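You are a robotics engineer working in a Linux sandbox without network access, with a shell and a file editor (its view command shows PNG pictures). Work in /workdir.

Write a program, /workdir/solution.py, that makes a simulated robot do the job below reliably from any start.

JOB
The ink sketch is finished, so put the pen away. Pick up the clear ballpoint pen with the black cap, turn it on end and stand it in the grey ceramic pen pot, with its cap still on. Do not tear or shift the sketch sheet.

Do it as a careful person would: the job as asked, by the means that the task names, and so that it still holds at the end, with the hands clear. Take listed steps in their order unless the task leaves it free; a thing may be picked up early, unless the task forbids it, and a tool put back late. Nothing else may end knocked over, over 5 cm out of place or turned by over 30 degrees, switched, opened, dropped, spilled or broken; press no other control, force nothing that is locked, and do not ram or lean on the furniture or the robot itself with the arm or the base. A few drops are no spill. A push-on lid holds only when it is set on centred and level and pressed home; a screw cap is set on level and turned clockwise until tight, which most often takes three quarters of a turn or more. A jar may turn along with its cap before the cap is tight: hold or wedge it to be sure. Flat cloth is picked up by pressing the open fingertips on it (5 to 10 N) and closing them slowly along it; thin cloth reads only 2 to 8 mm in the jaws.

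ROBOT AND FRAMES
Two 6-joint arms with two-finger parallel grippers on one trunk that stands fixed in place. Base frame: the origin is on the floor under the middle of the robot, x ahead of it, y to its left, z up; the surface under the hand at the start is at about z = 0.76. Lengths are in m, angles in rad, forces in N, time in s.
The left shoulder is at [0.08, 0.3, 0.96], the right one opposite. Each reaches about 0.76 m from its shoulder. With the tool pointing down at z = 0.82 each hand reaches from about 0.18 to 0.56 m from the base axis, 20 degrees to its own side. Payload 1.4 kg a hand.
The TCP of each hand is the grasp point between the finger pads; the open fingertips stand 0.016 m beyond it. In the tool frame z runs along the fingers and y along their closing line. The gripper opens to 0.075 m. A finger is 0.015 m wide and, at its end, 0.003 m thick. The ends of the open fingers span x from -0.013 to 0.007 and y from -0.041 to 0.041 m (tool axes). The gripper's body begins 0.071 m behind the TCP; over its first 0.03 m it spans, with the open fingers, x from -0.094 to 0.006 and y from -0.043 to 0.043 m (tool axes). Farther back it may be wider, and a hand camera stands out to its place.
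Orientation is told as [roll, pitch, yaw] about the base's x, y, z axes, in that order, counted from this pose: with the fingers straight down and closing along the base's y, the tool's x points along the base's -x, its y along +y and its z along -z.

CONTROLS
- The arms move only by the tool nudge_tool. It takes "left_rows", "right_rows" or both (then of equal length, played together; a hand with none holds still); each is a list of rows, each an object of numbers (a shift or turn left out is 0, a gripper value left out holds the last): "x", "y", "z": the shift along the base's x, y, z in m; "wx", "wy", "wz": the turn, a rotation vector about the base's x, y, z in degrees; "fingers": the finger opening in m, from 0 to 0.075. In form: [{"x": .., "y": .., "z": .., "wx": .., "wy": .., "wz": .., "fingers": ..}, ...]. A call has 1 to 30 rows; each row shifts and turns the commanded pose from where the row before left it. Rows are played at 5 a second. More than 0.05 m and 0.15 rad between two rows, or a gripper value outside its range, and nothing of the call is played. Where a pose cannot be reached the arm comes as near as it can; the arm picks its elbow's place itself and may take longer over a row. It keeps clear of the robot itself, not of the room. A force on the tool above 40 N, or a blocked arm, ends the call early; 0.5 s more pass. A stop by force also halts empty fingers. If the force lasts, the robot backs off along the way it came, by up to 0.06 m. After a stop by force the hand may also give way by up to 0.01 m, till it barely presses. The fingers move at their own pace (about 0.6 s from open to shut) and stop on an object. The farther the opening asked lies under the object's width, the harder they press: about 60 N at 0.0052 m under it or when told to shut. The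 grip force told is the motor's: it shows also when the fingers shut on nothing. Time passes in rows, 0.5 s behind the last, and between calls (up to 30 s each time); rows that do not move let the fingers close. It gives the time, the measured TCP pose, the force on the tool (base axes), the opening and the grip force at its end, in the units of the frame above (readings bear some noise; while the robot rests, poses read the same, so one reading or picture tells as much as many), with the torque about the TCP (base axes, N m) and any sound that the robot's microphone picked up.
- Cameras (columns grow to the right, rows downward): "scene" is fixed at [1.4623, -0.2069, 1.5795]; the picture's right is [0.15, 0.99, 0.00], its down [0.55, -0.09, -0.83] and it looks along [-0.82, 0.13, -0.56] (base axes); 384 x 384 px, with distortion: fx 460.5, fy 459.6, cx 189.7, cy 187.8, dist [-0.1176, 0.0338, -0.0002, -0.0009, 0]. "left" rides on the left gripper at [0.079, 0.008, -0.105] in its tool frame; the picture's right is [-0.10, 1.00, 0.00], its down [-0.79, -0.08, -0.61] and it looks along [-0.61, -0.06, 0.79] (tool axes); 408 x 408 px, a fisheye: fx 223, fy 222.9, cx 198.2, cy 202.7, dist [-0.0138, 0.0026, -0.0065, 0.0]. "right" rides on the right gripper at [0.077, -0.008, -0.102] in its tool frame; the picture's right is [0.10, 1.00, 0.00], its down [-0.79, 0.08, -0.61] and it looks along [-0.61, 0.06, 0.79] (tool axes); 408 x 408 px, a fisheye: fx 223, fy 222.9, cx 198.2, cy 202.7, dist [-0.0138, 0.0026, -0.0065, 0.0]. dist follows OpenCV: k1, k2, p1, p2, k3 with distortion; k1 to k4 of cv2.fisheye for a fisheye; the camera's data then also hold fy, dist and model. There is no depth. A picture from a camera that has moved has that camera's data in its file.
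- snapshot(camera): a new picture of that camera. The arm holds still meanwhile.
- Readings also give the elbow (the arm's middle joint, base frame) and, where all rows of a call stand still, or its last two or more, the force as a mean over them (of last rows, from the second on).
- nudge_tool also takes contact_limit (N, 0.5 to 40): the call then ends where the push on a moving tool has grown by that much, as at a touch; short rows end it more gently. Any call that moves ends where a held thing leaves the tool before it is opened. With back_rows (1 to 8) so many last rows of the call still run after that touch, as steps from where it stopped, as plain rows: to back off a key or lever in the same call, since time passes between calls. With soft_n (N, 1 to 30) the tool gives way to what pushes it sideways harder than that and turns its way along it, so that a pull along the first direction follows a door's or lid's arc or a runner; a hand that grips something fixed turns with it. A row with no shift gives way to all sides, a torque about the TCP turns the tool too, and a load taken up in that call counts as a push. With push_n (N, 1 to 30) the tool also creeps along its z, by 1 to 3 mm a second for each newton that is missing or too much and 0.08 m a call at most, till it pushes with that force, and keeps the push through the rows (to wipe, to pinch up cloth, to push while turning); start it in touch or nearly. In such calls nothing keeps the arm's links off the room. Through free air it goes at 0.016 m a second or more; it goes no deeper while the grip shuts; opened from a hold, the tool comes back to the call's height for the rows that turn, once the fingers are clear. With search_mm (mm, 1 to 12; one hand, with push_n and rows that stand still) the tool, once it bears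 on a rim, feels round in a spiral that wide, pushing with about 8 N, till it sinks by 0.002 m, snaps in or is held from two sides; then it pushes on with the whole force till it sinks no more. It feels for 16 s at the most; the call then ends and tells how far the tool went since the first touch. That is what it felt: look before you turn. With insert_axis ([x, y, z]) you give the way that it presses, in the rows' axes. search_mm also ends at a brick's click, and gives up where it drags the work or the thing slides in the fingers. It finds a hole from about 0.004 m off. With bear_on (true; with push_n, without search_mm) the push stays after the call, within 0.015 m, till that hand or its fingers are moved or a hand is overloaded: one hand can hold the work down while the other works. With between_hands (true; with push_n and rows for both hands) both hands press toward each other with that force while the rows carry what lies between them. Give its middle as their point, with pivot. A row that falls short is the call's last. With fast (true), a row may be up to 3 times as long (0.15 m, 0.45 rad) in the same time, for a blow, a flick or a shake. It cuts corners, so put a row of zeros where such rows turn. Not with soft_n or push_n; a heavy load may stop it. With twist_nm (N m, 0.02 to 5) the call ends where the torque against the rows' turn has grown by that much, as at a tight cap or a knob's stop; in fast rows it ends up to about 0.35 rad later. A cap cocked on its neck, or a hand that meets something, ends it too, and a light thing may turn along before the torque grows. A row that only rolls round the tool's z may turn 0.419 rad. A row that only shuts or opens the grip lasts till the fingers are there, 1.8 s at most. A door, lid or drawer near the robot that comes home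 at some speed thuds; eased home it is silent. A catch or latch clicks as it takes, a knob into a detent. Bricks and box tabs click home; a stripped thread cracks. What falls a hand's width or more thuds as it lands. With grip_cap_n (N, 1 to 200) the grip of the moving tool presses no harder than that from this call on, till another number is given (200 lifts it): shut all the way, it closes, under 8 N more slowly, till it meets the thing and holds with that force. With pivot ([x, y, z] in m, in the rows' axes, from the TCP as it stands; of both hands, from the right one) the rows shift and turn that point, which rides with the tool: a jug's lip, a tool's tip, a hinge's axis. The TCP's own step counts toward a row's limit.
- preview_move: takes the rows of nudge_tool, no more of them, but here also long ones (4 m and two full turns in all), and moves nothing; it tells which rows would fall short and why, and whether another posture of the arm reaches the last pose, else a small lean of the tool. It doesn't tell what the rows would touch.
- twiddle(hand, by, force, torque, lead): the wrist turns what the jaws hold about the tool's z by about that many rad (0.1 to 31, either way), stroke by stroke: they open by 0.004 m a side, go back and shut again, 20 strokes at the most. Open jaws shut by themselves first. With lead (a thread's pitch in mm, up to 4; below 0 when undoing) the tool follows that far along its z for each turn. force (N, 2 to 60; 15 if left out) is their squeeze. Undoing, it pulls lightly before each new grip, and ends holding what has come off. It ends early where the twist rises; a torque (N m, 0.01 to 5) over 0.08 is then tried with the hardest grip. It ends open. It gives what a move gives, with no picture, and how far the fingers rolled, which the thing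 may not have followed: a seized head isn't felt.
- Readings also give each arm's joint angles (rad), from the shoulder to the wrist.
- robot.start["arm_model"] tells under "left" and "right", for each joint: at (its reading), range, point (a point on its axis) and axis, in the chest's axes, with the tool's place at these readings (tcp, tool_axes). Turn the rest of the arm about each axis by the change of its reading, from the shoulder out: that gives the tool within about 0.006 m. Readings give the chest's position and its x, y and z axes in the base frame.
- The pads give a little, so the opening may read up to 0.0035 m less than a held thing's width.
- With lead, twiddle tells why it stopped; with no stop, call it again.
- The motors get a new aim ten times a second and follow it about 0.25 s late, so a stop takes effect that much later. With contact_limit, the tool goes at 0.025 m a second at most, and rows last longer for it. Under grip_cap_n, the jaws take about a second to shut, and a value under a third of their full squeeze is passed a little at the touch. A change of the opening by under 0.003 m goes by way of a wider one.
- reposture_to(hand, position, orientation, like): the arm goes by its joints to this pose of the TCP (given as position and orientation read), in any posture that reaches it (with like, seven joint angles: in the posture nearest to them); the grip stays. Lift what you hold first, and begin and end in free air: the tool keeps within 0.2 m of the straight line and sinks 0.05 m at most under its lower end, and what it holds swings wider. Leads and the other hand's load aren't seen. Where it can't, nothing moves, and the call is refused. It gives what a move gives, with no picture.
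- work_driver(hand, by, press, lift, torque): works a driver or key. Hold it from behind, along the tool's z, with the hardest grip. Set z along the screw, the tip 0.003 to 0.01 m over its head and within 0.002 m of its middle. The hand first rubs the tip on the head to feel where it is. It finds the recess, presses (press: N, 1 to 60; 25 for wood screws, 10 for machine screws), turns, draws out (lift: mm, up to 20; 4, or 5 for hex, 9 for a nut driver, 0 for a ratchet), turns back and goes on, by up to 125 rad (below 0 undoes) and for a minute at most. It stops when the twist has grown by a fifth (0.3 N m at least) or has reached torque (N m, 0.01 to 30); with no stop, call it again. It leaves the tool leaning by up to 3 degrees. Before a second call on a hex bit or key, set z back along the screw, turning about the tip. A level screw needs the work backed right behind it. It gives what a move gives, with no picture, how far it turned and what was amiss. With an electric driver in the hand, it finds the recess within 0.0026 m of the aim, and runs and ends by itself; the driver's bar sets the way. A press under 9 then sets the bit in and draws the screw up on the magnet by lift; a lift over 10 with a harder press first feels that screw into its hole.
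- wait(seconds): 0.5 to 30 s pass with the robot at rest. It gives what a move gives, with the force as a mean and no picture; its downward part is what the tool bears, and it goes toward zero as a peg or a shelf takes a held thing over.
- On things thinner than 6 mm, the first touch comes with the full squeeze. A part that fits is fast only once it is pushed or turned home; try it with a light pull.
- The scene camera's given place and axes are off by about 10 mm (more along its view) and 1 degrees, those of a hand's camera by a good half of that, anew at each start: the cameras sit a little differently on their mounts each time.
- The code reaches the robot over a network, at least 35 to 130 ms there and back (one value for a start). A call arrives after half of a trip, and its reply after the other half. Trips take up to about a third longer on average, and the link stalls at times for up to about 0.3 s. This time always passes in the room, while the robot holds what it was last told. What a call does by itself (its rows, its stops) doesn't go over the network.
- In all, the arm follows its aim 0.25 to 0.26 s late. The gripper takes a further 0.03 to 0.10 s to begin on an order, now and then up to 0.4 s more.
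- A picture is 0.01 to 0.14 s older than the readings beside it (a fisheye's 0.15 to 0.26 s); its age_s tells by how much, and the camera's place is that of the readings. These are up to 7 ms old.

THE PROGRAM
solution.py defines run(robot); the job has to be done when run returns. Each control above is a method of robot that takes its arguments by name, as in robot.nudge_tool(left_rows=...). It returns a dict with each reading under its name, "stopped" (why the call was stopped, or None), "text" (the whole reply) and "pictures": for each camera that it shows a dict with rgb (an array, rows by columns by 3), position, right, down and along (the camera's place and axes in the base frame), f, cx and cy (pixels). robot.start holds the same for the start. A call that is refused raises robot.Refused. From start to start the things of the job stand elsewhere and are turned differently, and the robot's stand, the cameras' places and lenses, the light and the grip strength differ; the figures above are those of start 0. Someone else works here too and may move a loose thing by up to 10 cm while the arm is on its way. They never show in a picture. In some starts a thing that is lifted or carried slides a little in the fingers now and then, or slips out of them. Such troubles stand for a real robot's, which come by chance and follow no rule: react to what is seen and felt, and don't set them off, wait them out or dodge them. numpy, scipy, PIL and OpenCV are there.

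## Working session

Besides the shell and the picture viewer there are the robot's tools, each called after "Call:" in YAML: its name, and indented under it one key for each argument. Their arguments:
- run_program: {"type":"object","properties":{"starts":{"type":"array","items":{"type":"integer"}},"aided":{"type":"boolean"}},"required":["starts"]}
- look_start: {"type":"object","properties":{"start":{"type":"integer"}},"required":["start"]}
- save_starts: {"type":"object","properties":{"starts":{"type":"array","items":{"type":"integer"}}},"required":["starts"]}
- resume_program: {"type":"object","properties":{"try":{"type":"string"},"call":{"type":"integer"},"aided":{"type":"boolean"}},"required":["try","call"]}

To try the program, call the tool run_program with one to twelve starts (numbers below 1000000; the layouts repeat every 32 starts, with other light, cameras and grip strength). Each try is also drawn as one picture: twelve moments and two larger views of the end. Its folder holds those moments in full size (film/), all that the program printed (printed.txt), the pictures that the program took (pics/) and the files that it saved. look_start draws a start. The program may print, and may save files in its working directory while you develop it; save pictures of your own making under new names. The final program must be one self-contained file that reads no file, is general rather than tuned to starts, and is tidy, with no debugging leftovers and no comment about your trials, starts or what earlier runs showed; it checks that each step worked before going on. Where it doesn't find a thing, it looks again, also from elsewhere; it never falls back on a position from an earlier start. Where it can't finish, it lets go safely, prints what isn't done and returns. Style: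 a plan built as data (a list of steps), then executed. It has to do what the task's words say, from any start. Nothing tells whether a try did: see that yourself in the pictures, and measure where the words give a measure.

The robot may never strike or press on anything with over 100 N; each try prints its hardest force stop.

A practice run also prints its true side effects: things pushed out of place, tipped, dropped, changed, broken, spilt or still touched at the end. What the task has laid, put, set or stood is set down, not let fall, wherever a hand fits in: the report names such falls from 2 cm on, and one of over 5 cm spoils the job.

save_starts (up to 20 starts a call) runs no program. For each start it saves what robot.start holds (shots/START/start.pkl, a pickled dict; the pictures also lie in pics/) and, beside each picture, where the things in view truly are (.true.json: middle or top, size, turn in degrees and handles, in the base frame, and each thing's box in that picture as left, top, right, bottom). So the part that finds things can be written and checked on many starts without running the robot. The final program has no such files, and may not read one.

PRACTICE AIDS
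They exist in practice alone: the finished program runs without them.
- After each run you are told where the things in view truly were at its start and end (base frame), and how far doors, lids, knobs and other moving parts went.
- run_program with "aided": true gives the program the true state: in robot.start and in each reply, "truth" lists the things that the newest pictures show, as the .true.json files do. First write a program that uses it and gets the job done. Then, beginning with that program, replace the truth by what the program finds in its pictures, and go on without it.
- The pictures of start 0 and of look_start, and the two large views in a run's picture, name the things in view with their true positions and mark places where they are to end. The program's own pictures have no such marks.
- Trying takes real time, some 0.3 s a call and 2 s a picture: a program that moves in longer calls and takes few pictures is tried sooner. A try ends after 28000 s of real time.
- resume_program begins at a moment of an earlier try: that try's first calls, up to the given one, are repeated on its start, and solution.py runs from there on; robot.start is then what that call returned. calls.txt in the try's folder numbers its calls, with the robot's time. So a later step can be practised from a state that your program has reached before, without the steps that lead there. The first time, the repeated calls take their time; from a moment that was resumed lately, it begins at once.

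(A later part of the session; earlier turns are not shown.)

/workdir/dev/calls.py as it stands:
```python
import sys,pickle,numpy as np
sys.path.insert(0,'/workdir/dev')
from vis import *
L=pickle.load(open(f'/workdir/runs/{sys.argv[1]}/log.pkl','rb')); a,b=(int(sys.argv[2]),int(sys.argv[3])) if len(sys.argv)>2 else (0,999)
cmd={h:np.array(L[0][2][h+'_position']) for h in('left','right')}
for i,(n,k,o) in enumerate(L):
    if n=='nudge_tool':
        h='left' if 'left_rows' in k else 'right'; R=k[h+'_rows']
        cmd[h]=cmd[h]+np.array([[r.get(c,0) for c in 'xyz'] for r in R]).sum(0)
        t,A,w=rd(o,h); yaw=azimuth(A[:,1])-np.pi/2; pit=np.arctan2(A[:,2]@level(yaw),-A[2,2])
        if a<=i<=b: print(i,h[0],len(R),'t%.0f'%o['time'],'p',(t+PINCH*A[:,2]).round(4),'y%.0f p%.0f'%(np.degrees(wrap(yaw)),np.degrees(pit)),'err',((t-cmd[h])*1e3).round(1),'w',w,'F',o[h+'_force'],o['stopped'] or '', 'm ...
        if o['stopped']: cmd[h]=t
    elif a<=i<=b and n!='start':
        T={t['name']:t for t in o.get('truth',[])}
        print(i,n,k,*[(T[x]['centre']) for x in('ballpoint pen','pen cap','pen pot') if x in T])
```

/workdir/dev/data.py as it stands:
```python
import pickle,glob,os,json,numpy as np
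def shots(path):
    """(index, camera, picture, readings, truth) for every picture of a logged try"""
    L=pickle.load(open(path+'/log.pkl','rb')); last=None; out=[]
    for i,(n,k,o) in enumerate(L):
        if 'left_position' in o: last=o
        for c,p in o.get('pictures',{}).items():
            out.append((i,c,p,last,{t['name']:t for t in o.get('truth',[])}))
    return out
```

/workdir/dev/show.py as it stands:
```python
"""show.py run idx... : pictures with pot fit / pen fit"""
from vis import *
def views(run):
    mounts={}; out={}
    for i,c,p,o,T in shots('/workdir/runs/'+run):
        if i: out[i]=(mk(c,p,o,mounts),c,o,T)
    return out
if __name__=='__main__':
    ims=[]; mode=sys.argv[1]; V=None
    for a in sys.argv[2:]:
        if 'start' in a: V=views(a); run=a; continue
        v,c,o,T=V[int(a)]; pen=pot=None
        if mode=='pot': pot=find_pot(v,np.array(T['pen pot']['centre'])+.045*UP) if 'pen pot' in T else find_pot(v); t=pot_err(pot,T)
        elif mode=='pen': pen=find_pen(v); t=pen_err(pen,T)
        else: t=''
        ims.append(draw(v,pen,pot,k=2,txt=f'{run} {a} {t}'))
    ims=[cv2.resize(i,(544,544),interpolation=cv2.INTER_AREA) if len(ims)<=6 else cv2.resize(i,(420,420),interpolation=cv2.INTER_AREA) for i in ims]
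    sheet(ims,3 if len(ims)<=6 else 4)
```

```bash
cd /workdir; cat src/a_head.py src/b_view.py src/e_table.py
```

```text
"""Stand the capped ballpoint pen in the pen pot.

The hands look the table over, a plan is built as a list of steps, and the steps are run.
Where no single hand can both take the pen and reach the pot, the plan has one hand lay the
pen on a free spot of the table from which it is taken again. Every step checks its outcome;
after a setback the robot looks again and plans anew.
"""
from collections import namedtuple

import cv2
import numpy as np
from scipy import ndimage
from scipy.optimize import least_squares
from scipy.spatial.transform import Rotation

TABLE_Z = 0.76
UP = np.array([0.0, 0.0, 1.0])

PEN_AXIS_Z = TABLE_Z + 0.005
BARREL = 0.126                      # from the writing tip to the mouth of the cap
CAP = 0.038

POT_RADIUS = 0.034
POT_WALL = 0.004
POT_HEIGHT = 0.090
POT_DEPTH = 0.086

PINCH = 0.012                       # how far beyond the TCP a thing lying on the table is held
SHOULDER_Y = {"left": 0.3, "right": -0.3}

Pen = namedtuple("Pen", "mouth heading score")      # heading: from the cap toward the tip
Pot = namedtuple("Pot", "rim axis score")           # rim: the middle of the opening
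Pose = namedtuple("Pose", "point yaw pitch")        # of the pinch; pitch swings the fingers off the camera's side
Grip = namedtuple("Grip", "to_tip tip_side lean")   # tip_side: the camera is over the tip, not over the cap
Step = namedtuple("Step", "action side details")


class Setback(Exception):
    """A step did not turn out as planned."""


def level(angle):
    """The horizontal unit vector(s) at this azimuth."""
    angle = np.asarray(angle, float)
    return np.stack([np.cos(angle), np.sin(angle), np.zeros_like(angle)], -1)


def azimuth(vector):
    return np.arctan2(vector[..., 1], vector[..., 0])


def unit(vector):
    return vector / (np.linalg.norm(vector, axis=-1, keepdims=True) + 1e-12)


def wrap(angle):
    return (angle + np.pi) % (2 * np.pi) - np.pi


def grid(*axes):
    """Every combination of the given values, one flat array per axis."""
    return [a.ravel() for a in np.meshgrid(*axes, indexing="ij")]


# ---------------------------------------------------------------- pictures

class View:
    """One picture, with what is needed to look up points of the base frame in it."""

    def __init__(self, picture):
        rgb = cv2.GaussianBlur(np.asarray(picture["rgb"], np.float32), (0, 0), 0.5)
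        self.place = np.array(picture["position"], float)
        self.axes = np.array([picture["right"], picture["down"], picture["along"]], float)
        self.focal = np.array([picture["f"], picture.get("fy", picture["f"])])
        self.centre = np.array([picture["cx"], picture["cy"]])
        self.dist = np.array(picture.get("dist", np.zeros(4)), float)
        self.fisheye = picture.get("model") == "fisheye"
        self.light = np.log(rgb.max(axis=2) + 8)
        soft = cv2.GaussianBlur(rgb, (0, 0), 0.7)
        self.warmth = (soft[..., 0] - soft[..., 2]) / (soft[..., 0] + soft[..., 2] + 16)
        self.wood = np.clip((self.warmth - 0.2) / 0.08, 0, 1)
        wood_light = np.median(self.light[self.wood == 1]) if (self.wood == 1).any() else np.log(150)
        self.blue = np.log(rgb[..., 2] + 8)
        self.paper = np.clip((self.blue - wood_light + 0.25) / 0.15, 0, 1)
        self.surface = cv2.morphologyEx(np.maximum(self.wood, self.paper).astype(np.float32),
                                        cv2.MORPH_CLOSE, np.ones((3, 3), np.uint8))
        self.clear = np.ones(rgb.shape[:2], np.float32)
        if self.fisheye:
            rows, columns = np.indices(self.clear.shape)
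            radius = np.hypot(columns - self.centre[0], rows - self.centre[1])
            self.clear[radius > 1.02 * self.focal[0]] = 0

    def project(self, points):
        q = (np.asarray(points) - self.place) @ self.axes.T
        side = np.hypot(q[..., 0], q[..., 1]) + 1e-9
        angle = np.arctan2(side, q[..., 2])
        if self.fisheye:
            t, terms = np.minimum(angle, 1.4), self.dist[3::-1]
        else:
            t, terms = np.tan(np.minimum(angle, 0.9)), self.dist[1::-1]
        radius = t * np.polyval(np.append(terms, 1.0), t * t)
        return self.centre + self.focal * q[..., :2] * (radius / side)[..., None]

    @staticmethod
    def read(layer, pixels):
        """A layer's values at (column, row) places; NaN outside the picture."""
        pixels = np.asarray(pixels)
        return ndimage.map_coordinates(layer, [pixels[..., 1], pixels[..., 0]], order=1, cval=np.nan)

    def sample(self, layer, points):
        """A layer's values at points of the base frame; NaN where they are out of sight."""
        pixels = self.project(points)
        return np.where(self.read(self.clear, pixels) > 0.5, self.read(layer, pixels), np.nan)

    def hide_gripper(self, tcp, axes, opening):
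        """Mark the pixels that show the camera's own gripper."""
        gap = opening / 2
        finger = np.array([[0.002, gap, 0.018], [0.002, gap + 0.003, 0.018], [-0.013, gap, 0.012],
                           [0.007, gap + 0.024, -0.052], [0.007, gap + 0.024, -0.064],
                           [0.007, gap, -0.064], [-0.07, gap, -0.071], [-0.07, gap + 0.03, -0.071]])
        palm = np.array([[0.007, y, z] for y in (-0.07, -0.03, 0, 0.03, 0.07) for z in (-0.062, -0.14)])
        body = np.zeros(self.clear.shape, np.uint8)
        for part in (finger, finger * [1, -1, 1], palm):
            pixels = self.project(tcp + part @ axes.T).round().astype(np.int32)
            cv2.fillConvexPoly(body, cv2.convexHull(pixels), 1)
        self.clear[cv2.dilate(body, np.ones((3, 3), np.uint8)) > 0] = 0


class Mount:
    """Where a hand's camera really sits, learned from the fingertips in its pictures."""

    SHIFTS = np.stack(grid(*[np.arange(-0.014, 0.0141, 0.001)] * 2, np.arange(-0.016, 0.0161, 0.002)), -1)
    SIGHT = np.array([[0, 1, 0], [0.85, 0, 0.53], [-0.53, 0, 0.85]])    # across and along the view
    PICTURES = 6

    def __init__(self):
        self.votes = np.zeros(len(self.SHIFTS))
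        self.count = 0

    def learn(self, view, tcp, axes, opening):
        if self.count >= self.PICTURES or opening < 0.025:
            return
        gap = opening / 2
        share = np.linspace(0.05, 1, 6)[:, None]
        outer = (1 - share) * [0.002, gap + 0.002, 0.017] + share * [0.006, gap + 0.007, -0.012]
        inner = (1 - share) * [0.000, gap, 0.016] + share * [-0.026, gap, -0.004]
        outline = np.vstack([outer, inner, np.tile([0.002, gap + 0.001, 0.0175], (2, 1))])
        outward = np.repeat([[0, 0.0009, 0], [0, -0.0009, 0], [0.001, 0, 0.001]], [6, 6, 2], axis=0)
        outline, outward = (np.vstack([p, p * [1, -1, 1]]) for p in (outline, outward))
        points = outline - (self.SHIFTS @ self.SIGHT)[:, None]
        outside, inside = (view.read(view.light, view.project(tcp + (points + side * outward) @ axes.T))
                           for side in (1, -1))
        self.votes += np.clip(np.nan_to_num(outside - inside), -0.3, 1.0).mean(axis=1)
        self.count += 1

    @property
    def shift(self):
        """From the camera's given place to its real one, in tool axes."""
        weight = np.clip(self.votes - 0.9 * self.votes.max(), 0, None)
        return weight @ self.SHIFTS @ self.SIGHT / (weight.sum() + 1e-9)


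def table_points(step):
    """A square grid over the part of the table that the hands can reach."""
    x, y = np.meshgrid(np.arange(0.08, 0.92, step), np.arange(-0.68, 0.68, step), indexing="ij")
    return np.stack([x, y, np.full_like(x, TABLE_Z)], -1)


def seen_mean(values, least, otherwise=0.0):
    """The mean along the last axis, where at least that share of the values was in sight."""
    seen = np.isfinite(values)
    mean = np.where(seen, values, 0).sum(-1) / np.maximum(seen.sum(-1), 1)
    return np.where(seen.mean(-1) >= least, mean, otherwise)


# ---------------------------------------------------------------- free room on the table

def chart(views, points, pen):
    """For a grid of table points: how near one camera came, and what is blocked, under something bulky, paper."""
    nearest = np.full(points.shape[:2], np.inf)
    wood, flat = np.zeros((2,) + nearest.shape, bool)
    for view in views:
        surface = view.sample(view.surface, points)
        distance = np.linalg.norm(points - view.place, axis=-1)
        better = np.isfinite(surface) & (distance < np.minimum(nearest, 0.6))
        nearest[better] = distance[better]
        flat[better] = surface[better] > 0.5
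        wood[better] = view.sample(view.wood, points[better]) > 0.5
    seen = np.isfinite(nearest)
    paper = ndimage.binary_opening(ndimage.binary_closing(flat & ~wood), np.ones((7, 7)))
    free = flat & (wood | ndimage.binary_dilation(paper, iterations=2))
    if pen is not None:
        offset = points - pen.mouth
        along, across = offset @ level(pen.heading), offset @ level(pen.heading + np.pi / 2)
        free |= (np.abs(across) < 0.04) & (along > -CAP - 0.03) & (along < BARREL + 0.03)
    free = ~ndimage.binary_opening(~free, np.ones((2, 2)))
    regions, _ = ndimage.label(ndimage.binary_opening(free, np.ones((7, 7))))
    top = np.zeros(free.shape, np.uint8)
    if regions.any():
        largest = regions == np.argmax(np.bincount(regions.ravel())[1:]) + 1
        cv2.fillConvexPoly(top, cv2.convexHull(np.argwhere(largest)[:, ::-1].astype(np.int32)), 1)
    things = ndimage.binary_erosion(top, iterations=4) & seen & ~free
    border = paper & ndimage.binary_dilation(ndimage.binary_opening(wood, np.ones((5, 5))), iterations=6)
    return nearest, seen & (~free | (top == 0) | border), ndimage.binary_opening(things, np.ones((4, 4))), paper


class TableMap:
    """How far each place is from the table's edge, from things, and from the sheet's border with its holders."""

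    STEP = 0.004

    def __init__(self, views_by_hand, pen, snags, earlier):
        self.snags = snags              # for each side, the poses where its hand was held back
        points = table_points(self.STEP)
        self.origin = points[0, 0]
        distance, *masks = map(np.array, zip(*(chart(views, points, pen) for views in views_by_hand)))
        trusted = distance < 1.3 * distance.min(axis=0)
        blocked, bulky, paper = ((mask & trusted).any(axis=0) for mask in masks)
        self.bulky = bulky | earlier.bulky if earlier else bulky
        self.clearance = self.distance_from(blocked | self.bulky | ~trusted.any(axis=0))
        self.headroom = self.distance_from(self.bulky)
        self.off_paper = self.distance_from(paper)

    def distance_from(self, taken):
        """A function that tells how far points lie from the taken cells."""
        layer = ndimage.distance_transform_edt(~taken) * self.STEP if taken.any() else np.ones(taken.shape)

        def distance(points):
            cells = np.moveaxis((points - self.origin)[..., :2] / self.STEP, -1, 0)
            return ndimage.map_coordinates(layer, cells, order=0, mode="nearest")

        return distance
```

```bash
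cd /workdir; cp solution.py /tmp/solution_dev_027.py; cat > solution.py <<'E'
import pickle
def run(robot):
    s=robot.start
    print(s.get('text'))
    pickle.dump(s,open('s.pkl','wb'))
E
python - <<'E'
import pickle
s=pickle.load(open('/workdir/shots/12/start.pkl','rb'))
import pprint
pprint.pprint(s['arm_model'])
E
```

```text
{'left': {'at': [0.00175, 0.46565, 0.0, 1.62682, 1.04737, 1.57656, -0.00454],
          'axis': [[0.0, 0.0, -1.0],
                   [0.0017, 1.0, 0.0],
                   [0.0, 0.0, 0.0],
                   [0.0017, 1.0, 0.0],
                   [0.0017, 1.0, 0.0],
                   [1.0, -0.0017, 0.0018],
                   [-0.0018, -0.0058, 1.0]],
          'point': [[0.06, 0.3, -0.0409],
                    [0.08, 0.2999, 0.0],
                    [0.08, 0.2999, 0.0],
                    [0.1985, 0.2997, 0.2359],
                    [0.4409, 0.2993, 0.1658],
                    [0.4805, 0.2993, 0.0919],
                    [0.441, 0.2996, 0.0565]],
          'range': [[-2.58309, 3.01942],
                    [-1.53589, 2.05949],
                    [0.0, 0.0],
                    [0.03491, 3.05433],
                    [-1.53589, 1.53589],
                    [0.03491, 3.10669],
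                    [-2.05949, 2.05949]],
          'slides': [False, False, False, False, False, False, False],
          'tcp': [0.3973, 0.3006, -0.0746],
          'tool_axes': [[-1.0, 0.0061, -0.0017],
                        [0.0061, 1.0, 0.0059],
                        [0.0018, 0.0058, -1.0]]},
 'right': {'at': [-0.00576, 0.46653, 0.0, 1.62874, 1.04109, 1.57778, -0.00524],
           'axis': [[0.0, 0.0, 1.0],
                    [0.0057, 1.0, 0.0],
                    [0.0, 0.0, 0.0],
                    [0.0057, 1.0, 0.0],
                    [0.0057, 1.0, 0.0],
                    [-1.0, 0.0057, -0.0053],
                    [0.0052, -0.0069, -1.0]],
           'point': [[0.06, -0.3, -0.0409],
                     [0.08, -0.3001, 0.0],
                     [0.08, -0.3001, 0.0],
                     [0.1988, -0.3008, 0.2358],
                     [0.4409, -0.3021, 0.165],
                     [0.4808, -0.3024, 0.0912],
                     [0.4414, -0.3024, 0.0557]],
           'range': [[-2.58309, 3.01942],
                     [-1.53589, 2.05949],
                     [0.0, 0.0],
                     [0.03491, 3.05433],
                     [-1.53589, 1.53589],
                     [0.03491, 3.10669],
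                     [-2.05949, 2.05949]],
           'slides': [False, False, False, False, False, False, False],
           'tcp': [0.3981, -0.3033, -0.0755],
           'tool_axes': [[-1.0, 0.0005, -0.0052],
                         [0.0005, 1.0, -0.0069],
                         [0.0052, -0.0069, -1.0]]}}
```

Call:
resume_program:
  try: "026_start958636"
  call: 73

```text
start 958636: the program ran to its end; ended at 122 s after 0 calls; force stops 0; side effects: none; picture: runs/028_start958636/film.png
truly, at the start (base frame, m): ballpoint pen middle [0.462, 0.141, 0.765], turned -51.0 degrees; pen pot middle [0.51, -0.233, 0.805], turned 53.0 degrees; model stand middle [0.469, 0.639, 0.43], turned 0.0 degrees; curtain ring middle [0.435, 0.435, 0.839], slid to 0.0 (shut 0.0, open -0.226); curtain ring middle [0.355, 0.435, 0.839], slid to 0.0 (shut 0.0, open -0.15); pen cap middle [0.434, 0.207, 0.766], turned -50.0 degrees; block magnet middle [0.41, 0.19, 0.763], turned 3.0 degrees; curtain ring middle [0.295, 0.435, 0.839], slid to -0.0 (shut 0.0, open -0.094); curtain ring middle [0.253, 0.435, 0.839], slid to -0.0 (shut 0.0, open -0.056); block magnet middle [0.414, -0.137, 0.763], turned 24.0 degrees; wing nut middle [0.283, -0.12, 0.816], turned 0.0 degrees; washer middle [0.283, -0.12, 0.804], turned 0.0 degrees; washer middle [0.283, -0.12, 0.802], turned 0.0 degrees; hex lock nut middle [0.283, -0.12, 0.797], turned 0.0 degrees; curtain ring middle [0.596, 0.435, 0.839], slid to 0.0 (shut 0.0, open -0.379); push pin middle [0.645, 0.197, 0.773], turned 0.0 degrees
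truly, at the end (base frame, m): ballpoint pen middle [0.555, -0.016, 0.765], turned -12.0 degrees; pen pot middle [0.51, -0.233, 0.805], turned 53.0 degrees; model stand middle [0.469, 0.639, 0.43], turned 0.0 degrees; curtain ring middle [0.295, 0.435, 0.839], slid to -0.0 (shut 0.0, open -0.094); curtain ring middle [0.355, 0.435, 0.839], slid to 0.0 (shut 0.0, open -0.15); curtain ring middle [0.253, 0.435, 0.839], slid to -0.0 (shut 0.0, open -0.056); wing nut middle [0.283, -0.12, 0.816], turned 0.0 degrees; curtain ring middle [0.435, 0.435, 0.839], slid to 0.0 (shut 0.0, open -0.226); block magnet middle [0.414, -0.137, 0.763], turned 24.0 degrees; block magnet middle [0.41, 0.189, 0.763], turned 3.0 degrees; push pin middle [0.646, -0.145, 0.773], turned 0.0 degrees; pebble middle [0.445, 0.665, 0.917], turned 40.0 degrees; block magnet middle [0.408, 0.031, 0.763], turned 76.0 degrees; pen cap middle [0.493, 0.02, 0.766], turned -11.0 degrees; model turntable middle [0.4, 0.699, 0.901], turned to 0.0 degrees (shut 0.0, open 90.0); sketch sheet middle [0.525, 0.025, 0.76], its own corners [[0.411, -0.15, 0.76], [0.65, -0.15, 0.76], [0.65, 0.2, 0.76], [0.4, 0.2, 0.76]], 100% lying open
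truly, parts that move: curtain ring slides from 0 (shut) to -226 (open) mm: 0 at the start, 0 to 0 on the way, 0 at the end; curtain ring slides from 0 (shut) to -150 (open) mm: 0 at the start, 0 to 0 on the way, 0 at the end; curtain ring slides from 0 (shut) to -94 (open) mm: -0 at the start, -0 to -0 on the way, -0 at the end; curtain ring slides from 0 (shut) to -56 (open) mm: -0 at the start, -0 to -0 on the way, -0 at the end; curtain ring slides from 0 (shut) to -379 (open) mm: 0 at the start, 0 to 0 on the way, 0 at the end; model turntable turns from 0 (shut) to 90 (open) degrees: 0 at the start, 0 to 0 on the way, 0 at the end; curtain ring slides from 0 (shut) to -439 (open) mm: 0 at the start, 0 to 0 on the way, 0 at the end
time: 121.6
left_position: [0.32, 0.3298, 1.0102]
left_orientation: [0.007, -0.202, 0.005]
left_force: [1.5, -0.3, -0.2]
left_moment: [0.02, 0.0, 0.01]
left_gripper_width: 0.0343
left_grip_force: 0.0
left_joint angles: [-0.106, -0.052, 0.0, 1.742, 1.251, 1.557, -0.099]
left_elbow: [0.0661, 0.301, 1.2241]
right_position: [0.3564, -0.287, 0.959]
right_orientation: [-0.007, -0.215, 0.768]
right_force: [1.3, 0.9, -1.3]
right_moment: [-0.02, -0.01, 0.02]
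right_gripper_width: 0.034
right_grip_force: 0.1
right_joint angles: [0.063, 0.068, 0.0, 1.82, 1.084, 1.438, -0.693]
right_elbow: [0.098, -0.2979, 1.223]
right joints allow a turn about the tool's z of: [2.967, -1.396]
chest position: [-0.0002, -0.0001, 0.9599]
chest axes: [[1.0, 0.0, 0.0], [0.0, 1.0, 0.0], [0.0, 0.0, 1.0]]
```

Call:
resume_program:
  try: "026_start958636"
  call: 75

```text
start 958636: the program ran to its end; ended at 129 s after 0 calls; force stops 0; side effects: none; picture: runs/029_start958636/film.png
truly, at the start (base frame, m): ballpoint pen middle [0.462, 0.141, 0.765], turned -51.0 degrees; pen pot middle [0.51, -0.233, 0.805], turned 53.0 degrees; model stand middle [0.469, 0.639, 0.43], turned 0.0 degrees; curtain ring middle [0.435, 0.435, 0.839], slid to 0.0 (shut 0.0, open -0.226); curtain ring middle [0.355, 0.435, 0.839], slid to 0.0 (shut 0.0, open -0.15); pen cap middle [0.434, 0.207, 0.766], turned -50.0 degrees; block magnet middle [0.41, 0.19, 0.763], turned 3.0 degrees; curtain ring middle [0.295, 0.435, 0.839], slid to -0.0 (shut 0.0, open -0.094); curtain ring middle [0.253, 0.435, 0.839], slid to -0.0 (shut 0.0, open -0.056); block magnet middle [0.414, -0.137, 0.763], turned 24.0 degrees; wing nut middle [0.283, -0.12, 0.816], turned 0.0 degrees; washer middle [0.283, -0.12, 0.804], turned 0.0 degrees; washer middle [0.283, -0.12, 0.802], turned 0.0 degrees; hex lock nut middle [0.283, -0.12, 0.797], turned 0.0 degrees; curtain ring middle [0.596, 0.435, 0.839], slid to 0.0 (shut 0.0, open -0.379); push pin middle [0.645, 0.197, 0.773], turned 0.0 degrees
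truly, at the end (base frame, m): ballpoint pen middle [0.555, -0.016, 0.765], turned -12.0 degrees; pen pot middle [0.51, -0.233, 0.805], turned 53.0 degrees; model stand middle [0.469, 0.639, 0.43], turned 0.0 degrees; sketch sheet middle [0.525, 0.025, 0.76], its own corners [[0.411, -0.15, 0.76], [0.65, -0.15, 0.76], [0.65, 0.2, 0.76], [0.4, 0.2, 0.76]], 100% lying open; pen cap middle [0.493, 0.02, 0.766], turned -11.0 degrees; push pin middle [0.646, -0.145, 0.773], turned 0.0 degrees; block magnet middle [0.414, -0.137, 0.763], turned 24.0 degrees; block magnet middle [0.41, 0.189, 0.763], turned 3.0 degrees; pin dish middle [0.8, 0.04, 0.767], turned 0.0 degrees; wing nut middle [0.283, -0.12, 0.816], turned 0.0 degrees; washer middle [0.283, -0.12, 0.804], turned 0.0 degrees; washer middle [0.283, -0.12, 0.802], turned 0.0 degrees; hex lock nut middle [0.283, -0.12, 0.797], turned 0.0 degrees; eraser middle [0.805, -0.1, 0.766], turned 70.0 degrees; curtain ring middle [0.518, 0.435, 0.839], slid to 0.0 (shut 0.0, open -0.305); pencil study sheet middle [0.945, -0.065, 0.76], its own corners [[0.871, -0.17, 0.76], [1.019, -0.17, 0.76], [1.019, 0.04, 0.76], [0.871, 0.04, 0.76]], 100% lying open
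truly, parts that move: curtain ring slides from 0 (shut) to -226 (open) mm: 0 at the start, 0 to 0 on the way, 0 at the end; curtain ring slides from 0 (shut) to -150 (open) mm: 0 at the start, 0 to 0 on the way, 0 at the end; curtain ring slides from 0 (shut) to -94 (open) mm: -0 at the start, -0 to -0 on the way, -0 at the end; curtain ring slides from 0 (shut) to -56 (open) mm: -0 at the start, -0 to -0 on the way, -0 at the end; curtain ring slides from 0 (shut) to -379 (open) mm: 0 at the start, 0 to 0 on the way, 0 at the end; curtain ring slides from 0 (shut) to -17 (open) mm: -0 at the start, -0 to -0 on the way, -0 at the end; curtain ring slides from 0 (shut) to -305 (open) mm: 0 at the start, 0 to 0 on the way, 0 at the end; model turntable turns from 0 (shut) to 90 (open) degrees: 0 at the start, 0 to 0 on the way, 0 at the end
time: 129.0
left_position: [0.538, 0.009, 0.8533]
left_orientation: [0.0, -0.536, -0.56]
left_force: [-9.8, 6.2, -0.3]
left_moment: [-0.03, -0.04, 0.06]
left_gripper_width: 0.0343
left_grip_force: 0.0
left_joint angles: [0.546, 0.895, 0.0, 1.086, 0.623, 1.564, -0.012]
left_elbow: [0.2531, 0.183, 1.1251]
right_position: [0.3156, -0.3274, 1.0111]
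right_orientation: [-0.003, -0.202, 0.002]
right_force: [-2.8, 0.6, -3.7]
right_moment: [0.01, -0.06, 0.03]
right_gripper_width: 0.034
right_grip_force: 0.1
right_joint angles: [-0.101, -0.07, 0.0, 1.754, 1.257, 1.553, -0.101]
right_elbow: [0.062, -0.2999, 1.223]
left joints allow a turn about the tool's z of: [2.094, -2.094]
chest position: [-0.0002, -0.0001, 0.9599]
chest axes: [[1.0, 0.0, 0.0], [0.0, 1.0, 0.0], [0.0, 0.0, 1.0]]
```

```bash
cd /workdir; cat runs/027_start958636/notes.txt; cd dev; python calls.py 027_start958636 55 85
```

```text
[10] pick: left hand
[10]    {'grip': Grip(to_tip=0.09, tip_side=False, lean=np.float64(0.5235987755982988))}
[13]   pen seen [0.443 0.184 0.765] -67 s 1.00 off [-4.  4. 73.]
[17]   pen seen [0.445 0.183 0.765] -69 s 1.00 off [ 3.  0. 36.]
[21]   pen seen [0.445 0.183 0.765] -69 s 1.00 off [-2.  1. 19.]
[34]   table error 2.2
[35]   pen seen [0.444 0.185 0.765] -68 s 0.85 off [-0. -2.  2.]
[42]   pen seen [0.444 0.186 0.765] -69 s 0.96 off [-0. -3.  3.]
[45] lay: left hand
[45]    {'place': Pen(mouth=array([0.512, 0.008, 0.765]), heading=np.float64(-0.5235987755982988), score=1.0)}
[64]   lay error 4.3
[67] pick: right hand
[67]    {'grip': Grip(to_tip=0.09, tip_side=True, lean=np.float64(0.3490658503988659))}
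[72]   pen seen [0.509 0.024 0.765] -33 s 1.00 off [  6. -16.  70.]
[76]   pen seen [0.499 0.03  0.765] -32 s 1.00 off [10. -7. 26.]
[80]   pen seen [0.502 0.027 0.765] -33 s 0.94 off [-2.  3. 19.]
[94]   table error 9.9
[95]   pen seen [0.503 0.026 0.765] -33 s 0.89 off [-2.  5. 10.]
[103]   pen seen [0.504 0.025 0.765] -33 s 0.89 off [-2.  3. 11.]
[106] stand: right hand
[106]    {}
[109]   pot seen (array([ 0.514, -0.229,  0.867]), 0.74)
[112]   pot seen (array([ 0.508, -0.228,  0.869]), 0.87)
[132]   pot seen (array([ 0.507, -0.227,  0.866]), 0.85)
[132]   entry blocked False off [  1.   0. -22.]
[132]   enters: inside 0.39 (12) before 0.00 (8) off -0.0010
[148]   floor [6. 0. 5.]
[154] confirm: right hand
[154]    {}
[156]   standing (0.8, np.float64(1.0))
[156] park: right hand
[156]    {}
[157] the pen stands in the pot
55 l 2 t80 p [ 0.5446 -0.0118  0.7789] y-30 p31 err [ 1.3 -1.7  8.8] w 0.0065 F [0.5, -0.3, 1.0]  m0.047
56 l 2 t81 p [ 0.5438 -0.0113  0.7755] y-30 p30 err [ 0.6 -1.3  7.5] w 0.0065 F [-0.4, 0.8, 2.3]  m0.047
57 l 2 t82 p [ 0.5446 -0.0116  0.7747] y-30 p31 err [ 1.3 -1.5  8.6] w 0.0065 F [-0.4, 0.1, 2.4]  m0.047
58 l 2 t83 p [ 0.5439 -0.011   0.7716] y-30 p30 err [ 0.6 -0.9  7.5] w 0.0065 F [0.1, -0.9, 1.8]  m0.048
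59 l 2 t84 p [ 0.5437 -0.0113  0.7695] y-30 p30 err [ 0.4 -1.2  7.4] w 0.0065 F [-2.1, 1.4, 2.2]  m0.048
60 l 2 t85 p [ 0.5447 -0.0119  0.7694] y-30 p31 err [ 1.4 -1.8  9.3] w 0.0065 F [-0.7, 0.0, 1.7]  m0.048
61 l 2 t86 p [ 0.5451 -0.0119  0.7694] y-30 p31 err [ 1.8 -1.8 11.3] w 0.0065 F [-0.3, -0.3, 2.5]  m0.048
62 l 2 t87 p [ 0.5452 -0.0118  0.7693] y-30 p31 err [ 1.9 -1.7 13.2] w 0.0065 F [-1.6, 1.3, 3.2]  m0.048
63 l 2 t88 p [ 0.5454 -0.0118  0.7692] y-30 p31 err [ 2.1 -1.7 15.1] w 0.0065 F [-2.9, 1.0, 4.2]  m0.048
64 l 2 t90 p [ 0.5456 -0.0117  0.7693] y-30 p31 err [ 2.3 -1.6 11.2] w 0.0065 F [-3.1, 1.6, 2.9]  m0.048
65 l 3 t91 p [ 0.5456 -0.0122  0.77  ] y-30 p31 err [ 2.3 -2.1 11.9] w 0.0343 F [0.0, -0.8, 0.5]  m0.048
66 l 9 t94 p [ 0.5408 -0.0086  0.8153] y-30 p29 err [ -2.2   1.3 -12.6] w 0.0343 F [-0.6, -0.2, -2.8]  m0.038
67 snapshot {'camera': 'left'} [0.555, -0.016, 0.765] [0.913, 0.169, 0.769] [0.51, -0.233, 0.805]
68 l 19 t99 p [0.32   0.3303 0.9991] y0 p12 err [-0.   0.2 -0.9] w 0.0343 F [-2.7, -0.7, -2.2]  m0.034
69 r 30 t105 p [ 0.5095 -0.0679  0.8845] y131 p-31 err [-1.1 -0.5  2.8] w 0.0751 F [-4.9, -5.3, -1.1]  m0.027
70 r 10 t108 p [ 0.5463 -0.0118  0.8409] y149 p-20 err [-0.5  1.9  5.8] w 0.0751 F [-7.3, -6.0, -1.5]  m0.010
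71 r 3 t111 p [ 0.546  -0.0119  0.8348] y149 p-20 err [-0.8  1.9 -0.2] w 0.034 F [2.0, 2.5, 0.1]  m0.011
72 snapshot {'camera': 'right'} [0.555, -0.016, 0.765] [0.493, 0.02, 0.766] [0.51, -0.233, 0.805]
73 r 2 t113 p [0.5429 0.0057 0.8457] y147 p-20 err [ 3.   1.  10.7] w 0.034 F [-6.0, -6.5, 1.4]  m-0.005
74 r 2 t114 p [0.5389 0.0023 0.8209] y147 p-19 err [-0.7 -2.1 -4.1] w 0.034 F [3.8, 1.8, -0.6]  m0.004
75 r 8 t116 p [0.5397 0.0033 0.7909] y147 p-20 err [ 0.1 -1.1 -4.1] w 0.034 F [2.0, 1.9, -0.2]  m0.007
76 snapshot {'camera': 'right'} [0.555, -0.016, 0.765] [0.493, 0.02, 0.766] [0.51, -0.233, 0.805]
77 r 3 t118 p [0.539  0.0026 0.8134] y147 p-20 err [-0.6 -1.9 -5.7] w 0.034 F [-6.2, -6.4, -0.1]  m0.005
78 r 2 t119 p [0.529  0.0092 0.8087] y148 p-19 err [ -0.4  -2.6 -10.4] w 0.034 F [8.4, 8.0, -0.9]  m0.009
79 r 8 t121 p [0.5294 0.0102 0.7843] y148 p-20 err [ 0.  -1.7 -4.8] w 0.034 F [-4.2, -4.1, -0.3]  m0.011
80 snapshot {'camera': 'right'} [0.555, -0.016, 0.765] [0.493, 0.02, 0.766] [0.51, -0.233, 0.805]
81 r 2 t122 p [0.5292 0.01   0.7812] y148 p-20 err [-0.2 -1.9 -5.9] w 0.034 F [4.7, 5.0, -0.8]  m0.012
82 r 2 t123 p [0.5297 0.0105 0.7809] y148 p-20 err [ 0.2 -1.4 -4.2] w 0.034 F [4.7, 4.1, 0.4]  m0.011
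83 r 2 t124 p [0.5295 0.0104 0.7788] y148 p-20 err [ 0.  -1.5 -4.3] w 0.034 F [4.8, 4.5, -0.3]  m0.012
84 r 2 t126 p [0.5298 0.0106 0.7787] y148 p-19 err [ 0.3 -1.3 -2.4] w 0.034 F [1.1, 1.2, -0.2]  m0.011
85 r 2 t127 p [0.5298 0.011  0.7774] y148 p-20 err [ 0.3 -0.9 -1.7] w 0.034 F [5.2, 2.9, -0.5]  m0.011
```

```bash
cd /workdir/dev; cat t_map.py; cat vis.py; cat t_plan.py; cat t_route.py
```

```text
from show import *
def cell(table,p): return tuple(map(int,((np.asarray(p)-table.origin)[1::-1]/table.STEP).round()))
def mapim(table,views,pen=None,place=None,T=None):
    P=table_points(table.STEP); best=np.full(P.shape[:2],9.); im=np.zeros(P.shape,np.uint8)
    for v in views:
        c=np.stack([v.sample(v.rgb[...,k].astype(np.float32),P) for k in range(3)],-1); d=np.linalg.norm(P-v.place,axis=-1)
        m=np.isfinite(c[...,0])&(d<np.minimum(best,.6)); best[m]=d[m]; im[m]=c[m]
    im2=im.copy(); z=table.clearance(P)==0; im2[z]=im2[z]//2+np.uint8([100,0,0]); im2[table.headroom(P)==0]=(0,0,255)
    z=table.off_paper(P)==0; im2[z]=im2[z]//2+np.uint8([0,80,80])
    for p,col in((pen,(0,255,0)),(place,(255,0,255))):
        if p is not None: cv2.line(im2,cell(table,p.mouth-CAP*level(p.heading)),cell(table,p.mouth+BARREL*level(p.heading)),col)
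    for t in (T or {}).values():
        if 'magnet' in t['name'] or 'nut' in t['name']: cv2.circle(im2,cell(table,t['centre']),1,(255,255,0),-1)
    return cv2.resize(np.vstack([im[::-1,::-1][50:],im2[::-1,::-1][50:]]),None,fx=1.6,fy=1.6)
def survey(r):
    V=views(r); first=int(open(f'/workdir/runs/{r}/notes.txt').read()[1:].split(']')[0]); vs=[x[0] for i,x in V.items() if i<=first]
    pens=[(p.score-np.linalg.norm(p.mouth-v.place),p) for v in vs for p in [find_pen(v)] if p]
    pots=[(p.score-np.linalg.norm(p.rim-v.place),p) for v in vs for p in [find_pot(v)] if p]
    if os.environ.get('TR'): print(r,[(round(t,2),p.mouth[:2].round(2)) for t,p in pens],[round(t,2) for t,p in pots])
    return vs,max(pens,key=lambda s:s[0])[1],max(pots,key=lambda s:s[0])[1],list(V.values())[2][3]
if __name__=='__main__':
  ims=[]
  for r in sys.argv[1:]:
    vs,pen,pot,T=survey(r)
    table=TableMap([vs[:2],vs[2:]],pen,{'left':[],'right':[]}); plan=make_plan(pen,pot,table,None,False); pl=plan[1].details.get('place'); print(r,[(s.side[0],g.to_tip,g.tip_side,round(np.degrees(g.lean))) for s in plan[:3] for g in [s.details.get('grip')] if g],pl and (pl.mouth[:2],round(np.degrees(pl.heading)),'clear %.3f'%table.clearance(pl.mouth+np.linspace(-CAP,BARREL,9)[:,None]*level(pl.heading)).min(),'reach',[round(float(reach_margin(s.side,grip_pose(s.details['grip'],pl))),3) for s in (plan[0],plan[2])]))
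    ims.append(mapim(table,vs,pen,plan[1].details.get('place'),T))
  sheet(ims,3)
import sys,os,pickle,json,time,glob
sys.path.insert(0,'/workdir/dev')
import numpy as np, cv2
from PIL import Image
from data import shots
src=''.join(open(f).read() for f in sorted(glob.glob('/workdir/src/*.py')))
exec(compile(src,'src','exec'))
np.set_printoptions(precision=4,suppress=True,linewidth=200)
def rd(o,h): return np.array(o[h+'_position']),Rotation.from_euler('xyz',o[h+'_orientation']).as_matrix()@np.diag([-1.,1,-1]),o[h+'_gripper_width']
def mk(c,pic,o,mounts=None):
    v=View(pic)
    if c!='scene':
        m=Mount() if mounts is None else mounts.setdefault(c,Mount())
        t,A,w=rd(o,c); m.learn(v,t,A,w); v.shift=m.shift
        v.place=v.place+A@m.shift; v.hide_gripper(t,A,w)
    v.rgb=pic['rgb']; return v
def starts():
    for s in sorted(map(int,os.listdir('/workdir/shots'))):
        d=pickle.load(open(f'/workdir/shots/{s}/start.pkl','rb')); T={}
        for c in ('scene','left','right'):
            for t in json.load(open(f'/workdir/shots/{s}/pics/000_{c}.true.json'))['things']: T[t['name']]=t
        for c,p in d['pictures'].items(): yield s,c,p,d,T
def pen_err(p,T):
    if p is None: return None
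    if 'pen cap' not in T or 'ballpoint pen' not in T: return '?',round(p.score,2)
    a,b=np.array(T['ballpoint pen']['centre']),np.array(T['pen cap']['centre']); h=azimuth(a-b); e=p.mouth-(b+0.019*level(h))
    return 'al %.0f lat %.0f ang %.1f s %.2f'%(e@level(h)*1e3,e@level(h+np.pi/2)*1e3,np.degrees(wrap(p.heading-h)),p.score)
def pot_err(p,T):
    if p is None: return None
    if 'pen pot' not in T: return '?',p.rim,round(p.score,2)
    return '%s ax %s s %.2f'%(((p.rim-T['pen pot']['centre']-0.045*UP)*1e3).round(),np.degrees(p.axis[:2]).round(),p.score)
def draw(v,pen=None,pot=None,k=2,txt=''):
    im=cv2.resize(np.ascontiguousarray(v.rgb),None,fx=k,fy=k,interpolation=cv2.INTER_CUBIC)
    def dots(P,c):
        for q in v.project(P): cv2.circle(im,tuple(int(x) for x in (q+.5)*k),1,c,-1)
    if pen: dots(pen.mouth+np.array([-CAP,0,.03,.06,.09,BARREL])[:,None]*level(pen.heading),(255,0,0))
    if pot: dots(pot_outline(v,pot.rim,pot.axis),(255,0,0)); dots(pot_ring(v,pot.rim,pot.axis,POT_RADIUS-POT_WALL),(0,255,0))
    cv2.putText(im,txt,(3,12),0,.45,(255,255,0))
    return cv2.resize(im,(408*k,408*k))
def sheet(ims,cols,out='/workdir/dev/h.png'):
    while len(ims)%cols: ims.append(0*ims[0])
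    Image.fromarray(np.vstack([np.hstack(ims[i:i+cols]) for i in range(0,len(ims),cols)])).save(out)
from vis import *
for r in ('007_start0','007_start3','007_start5','007_start18'):
    S=shots('/workdir/runs/'+r); mounts={}; views=[]
    for i,c,p,o,T in S:
        if i==0 or c=='scene': continue
        if len(views)<4: views.append(mk(c,p,o,mounts))
    T=S[0][4]
    a,b=np.array(T['ballpoint pen']['centre']),np.array(T['pen cap']['centre']); h=azimuth(a-b)
    pen=Pen(b+0.019*level(h),h,1); pot=Pot(np.array(T['pen pot']['centre'])+0.045*UP,UP,1)
    t=time.time(); table=TableMap(views,pen); plan=make_plan(pen,pot,table,None)
    print(r,pen,pot.rim,time.time()-t)
    for s in plan:
        print('  ',s.action,s.side,s.details)
        if s.action=='pick': g=s.details['grip']; print('      margin',reach_margin(s.side,grip_pose(g,pen)),reach_margin(s.side,grip_pose(g,pen,HOVER)),hand_room(grip_pose(g,pen),table,pot))
        if s.action=='lay': pen=s.details['place']; print('      margin',np.degrees(pen.heading),reach_margin(s.side,grip_pose(g,pen)),hand_room(grip_pose(g,pen),table,pot),table.at(table.clearance,pen.mouth+np.linspace(-CAP,BARREL,5)[:,None]*level(pen.heading)))
        if s.action=='stand': print('      ',best_entry(s.side,g,pot,table))
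print([round(float(reach_margin(s,p)),3) for s,p in VIEWPOINTS], reach_margin('left',Pose(np.array([.32,.33,1.0]),0.,0.)))
from vis import *
def P(x,y,z,a,b): return Pose(np.array([x,y,z]),np.radians(a),np.radians(b))
g=STANDING_GRIPS[0]
for side,a,b,gr in [('left',P(.458,.137,.82,60,-20),P(.45,.11,.835,-120,-20),None),('right',P(.394,-.013,.82,128,-20),P(.6,-.27,.985,2,58),g),('right',P(.32,-.33,1.0,0,11),P(.39,-.04,.835,120,-20),None),
   ('left',P(.4,.3,.873,0,0),P(.32,.33,1.0,0,11),None),('left',P(.5,.16,.82,-68,20),P(.38,-.03,.815,-60,20),Grip(.1,False,np.radians(20))),('right',P(.6,-.27,.985,2,58),P(.61,-.29,.985,0,58),g)]:
    t=time.time(); r=route(side,a,b,gr); print(side,'%.2fs'%(time.time()-t))
    for p,q in zip([a]+r,r):
        s=np.linspace(0,1,20); Q=Pose(p.point+s[:,None]*(q.point-p.point),p.yaw+s*(q.yaw-p.yaw),p.pitch+s*(q.pitch-p.pitch))
        print('   ',q.point.round(3),np.degrees([q.yaw,q.pitch]).round(),'margin %.3f low %.3f'%(reach_margin(side,Q).min(),lowest_point(Q,gr).min()))
```

View /workdir/runs/026_start958636/film.png

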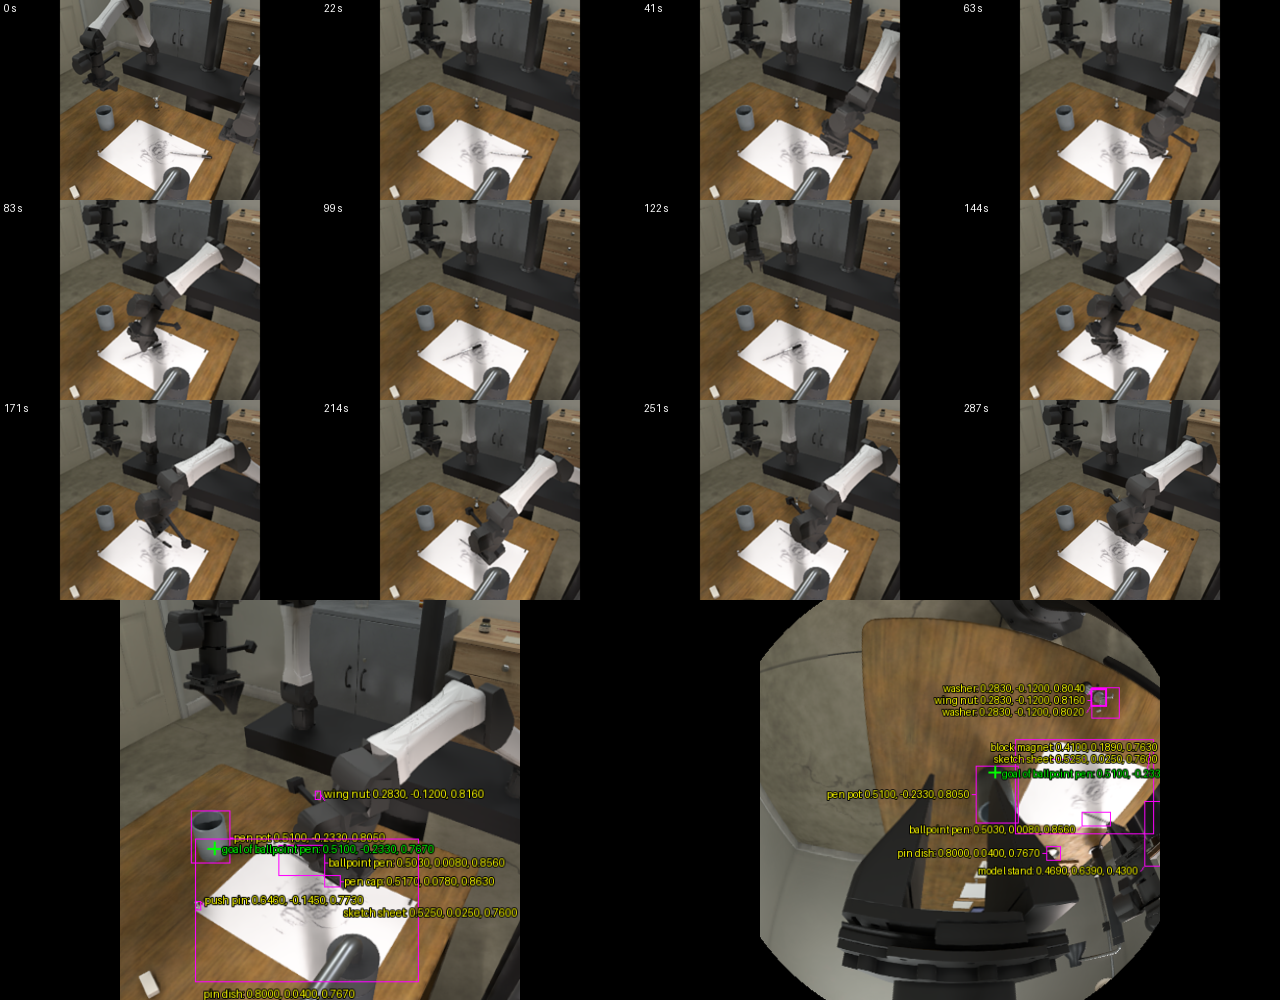

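```bash
cd /workdir/dev; sed -i "s/{'left':\[\],'right':\[\]})/{'left':[],'right':[]},None)/" t_map.py; python t_map.py 027_start958636 027_start776168 022_start9; ls ../runs | tr '\n' ' '
```

```text
027_start958636 [('l', 0.09, False, 30), ('r', 0.09, True, 20)] (array([0.512, 0.008]), -30, 'clear 0.048', 'reach', [0.048, 0.016])
027_start776168 [('l', 0.09, False, 20), ('r', 0.09, True, 20)] (array([0.4  , 0.024]), -60, 'clear 0.037', 'reach', [0.103, 0.036])
003_start0 004_start0 005_start0 006_start0 007_start0 007_start18 007_start3 007_start5 008_start0 008_start1 008_start2 008_start5 009_start0 009_start2 009_start4 009_start5 009_start6 009_start7 010_start0 011_start10 011_start11 011_start12 011_start7 011_start8 011_start9 012_start13 012_start14 012_start15 012_start16 012_start17 012_start18 012_start19 012_start20 012_start3 012_start7 013_start14 014_start14 015_start1033 015_start14 015_start20 015_start20052 015_start21 015_start22 015_start23 015_start5 016_start20 016_start2034 016_start21 016_start23 016_start3011 016_start4004 016_start5 016_start5002 017_start13 017_start14 017_start15 017_start16 017_start17 017_start20 017_start3 017_start7 018_start64000 018_start64033 018_start64066 018_start64102 018_start64136 018_start64169 018_start64203 018_start64236 018_start64269 018_start64307 022_start128198 022_start128462 022_start15 022_start160020 022_start160165 022_start19 022_start3 022_start7 022_start96132 023_start11 023_start13 023_start15 023_start17 023_start2 023_start21 023_start23 023_start9 024_start14 024_start16 024_start18 024_start19 024_start2 024_start21 025_start14 025_start16 025_start21 026_start249871 026_start320000 026_start341106 026_start411233 026_start432340 026_start502466 026_start523574 026_start593700 026_start684933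 026_start776168 026_start867402 026_start958636 027_start776168 027_start958636 028_start958636 029_start958636 Traceback (most recent call last):
  File "/workdir/dev/t_map.py", line 24, in <module>
    vs,pen,pot,T=survey(r)
                 ~~~~~~^^^
  File "/workdir/dev/t_map.py", line 16, in survey
    V=views(r); first=int(open(f'/workdir/runs/{r}/notes.txt').read()[1:].split(']')[0]); vs=[x[0] for i,x in V.items() if i<=first]
  File "/workdir/dev/show.py", line 5, in views
    for i,c,p,o,T in shots('/workdir/runs/'+run):
                     ~~~~~^^^^^^^^^^^^^^^^^^^^^^
  File "/workdir/dev/data.py", line 4, in shots
    L=pickle.load(open(path+'/log.pkl','rb')); last=None; out=[]
                  ~~~~^^^^^^^^^^^^^^^^^^^^^^
FileNotFoundError: [Errno 2] No such file or directory: '/workdir/runs/022_start9/log.pkl'
```

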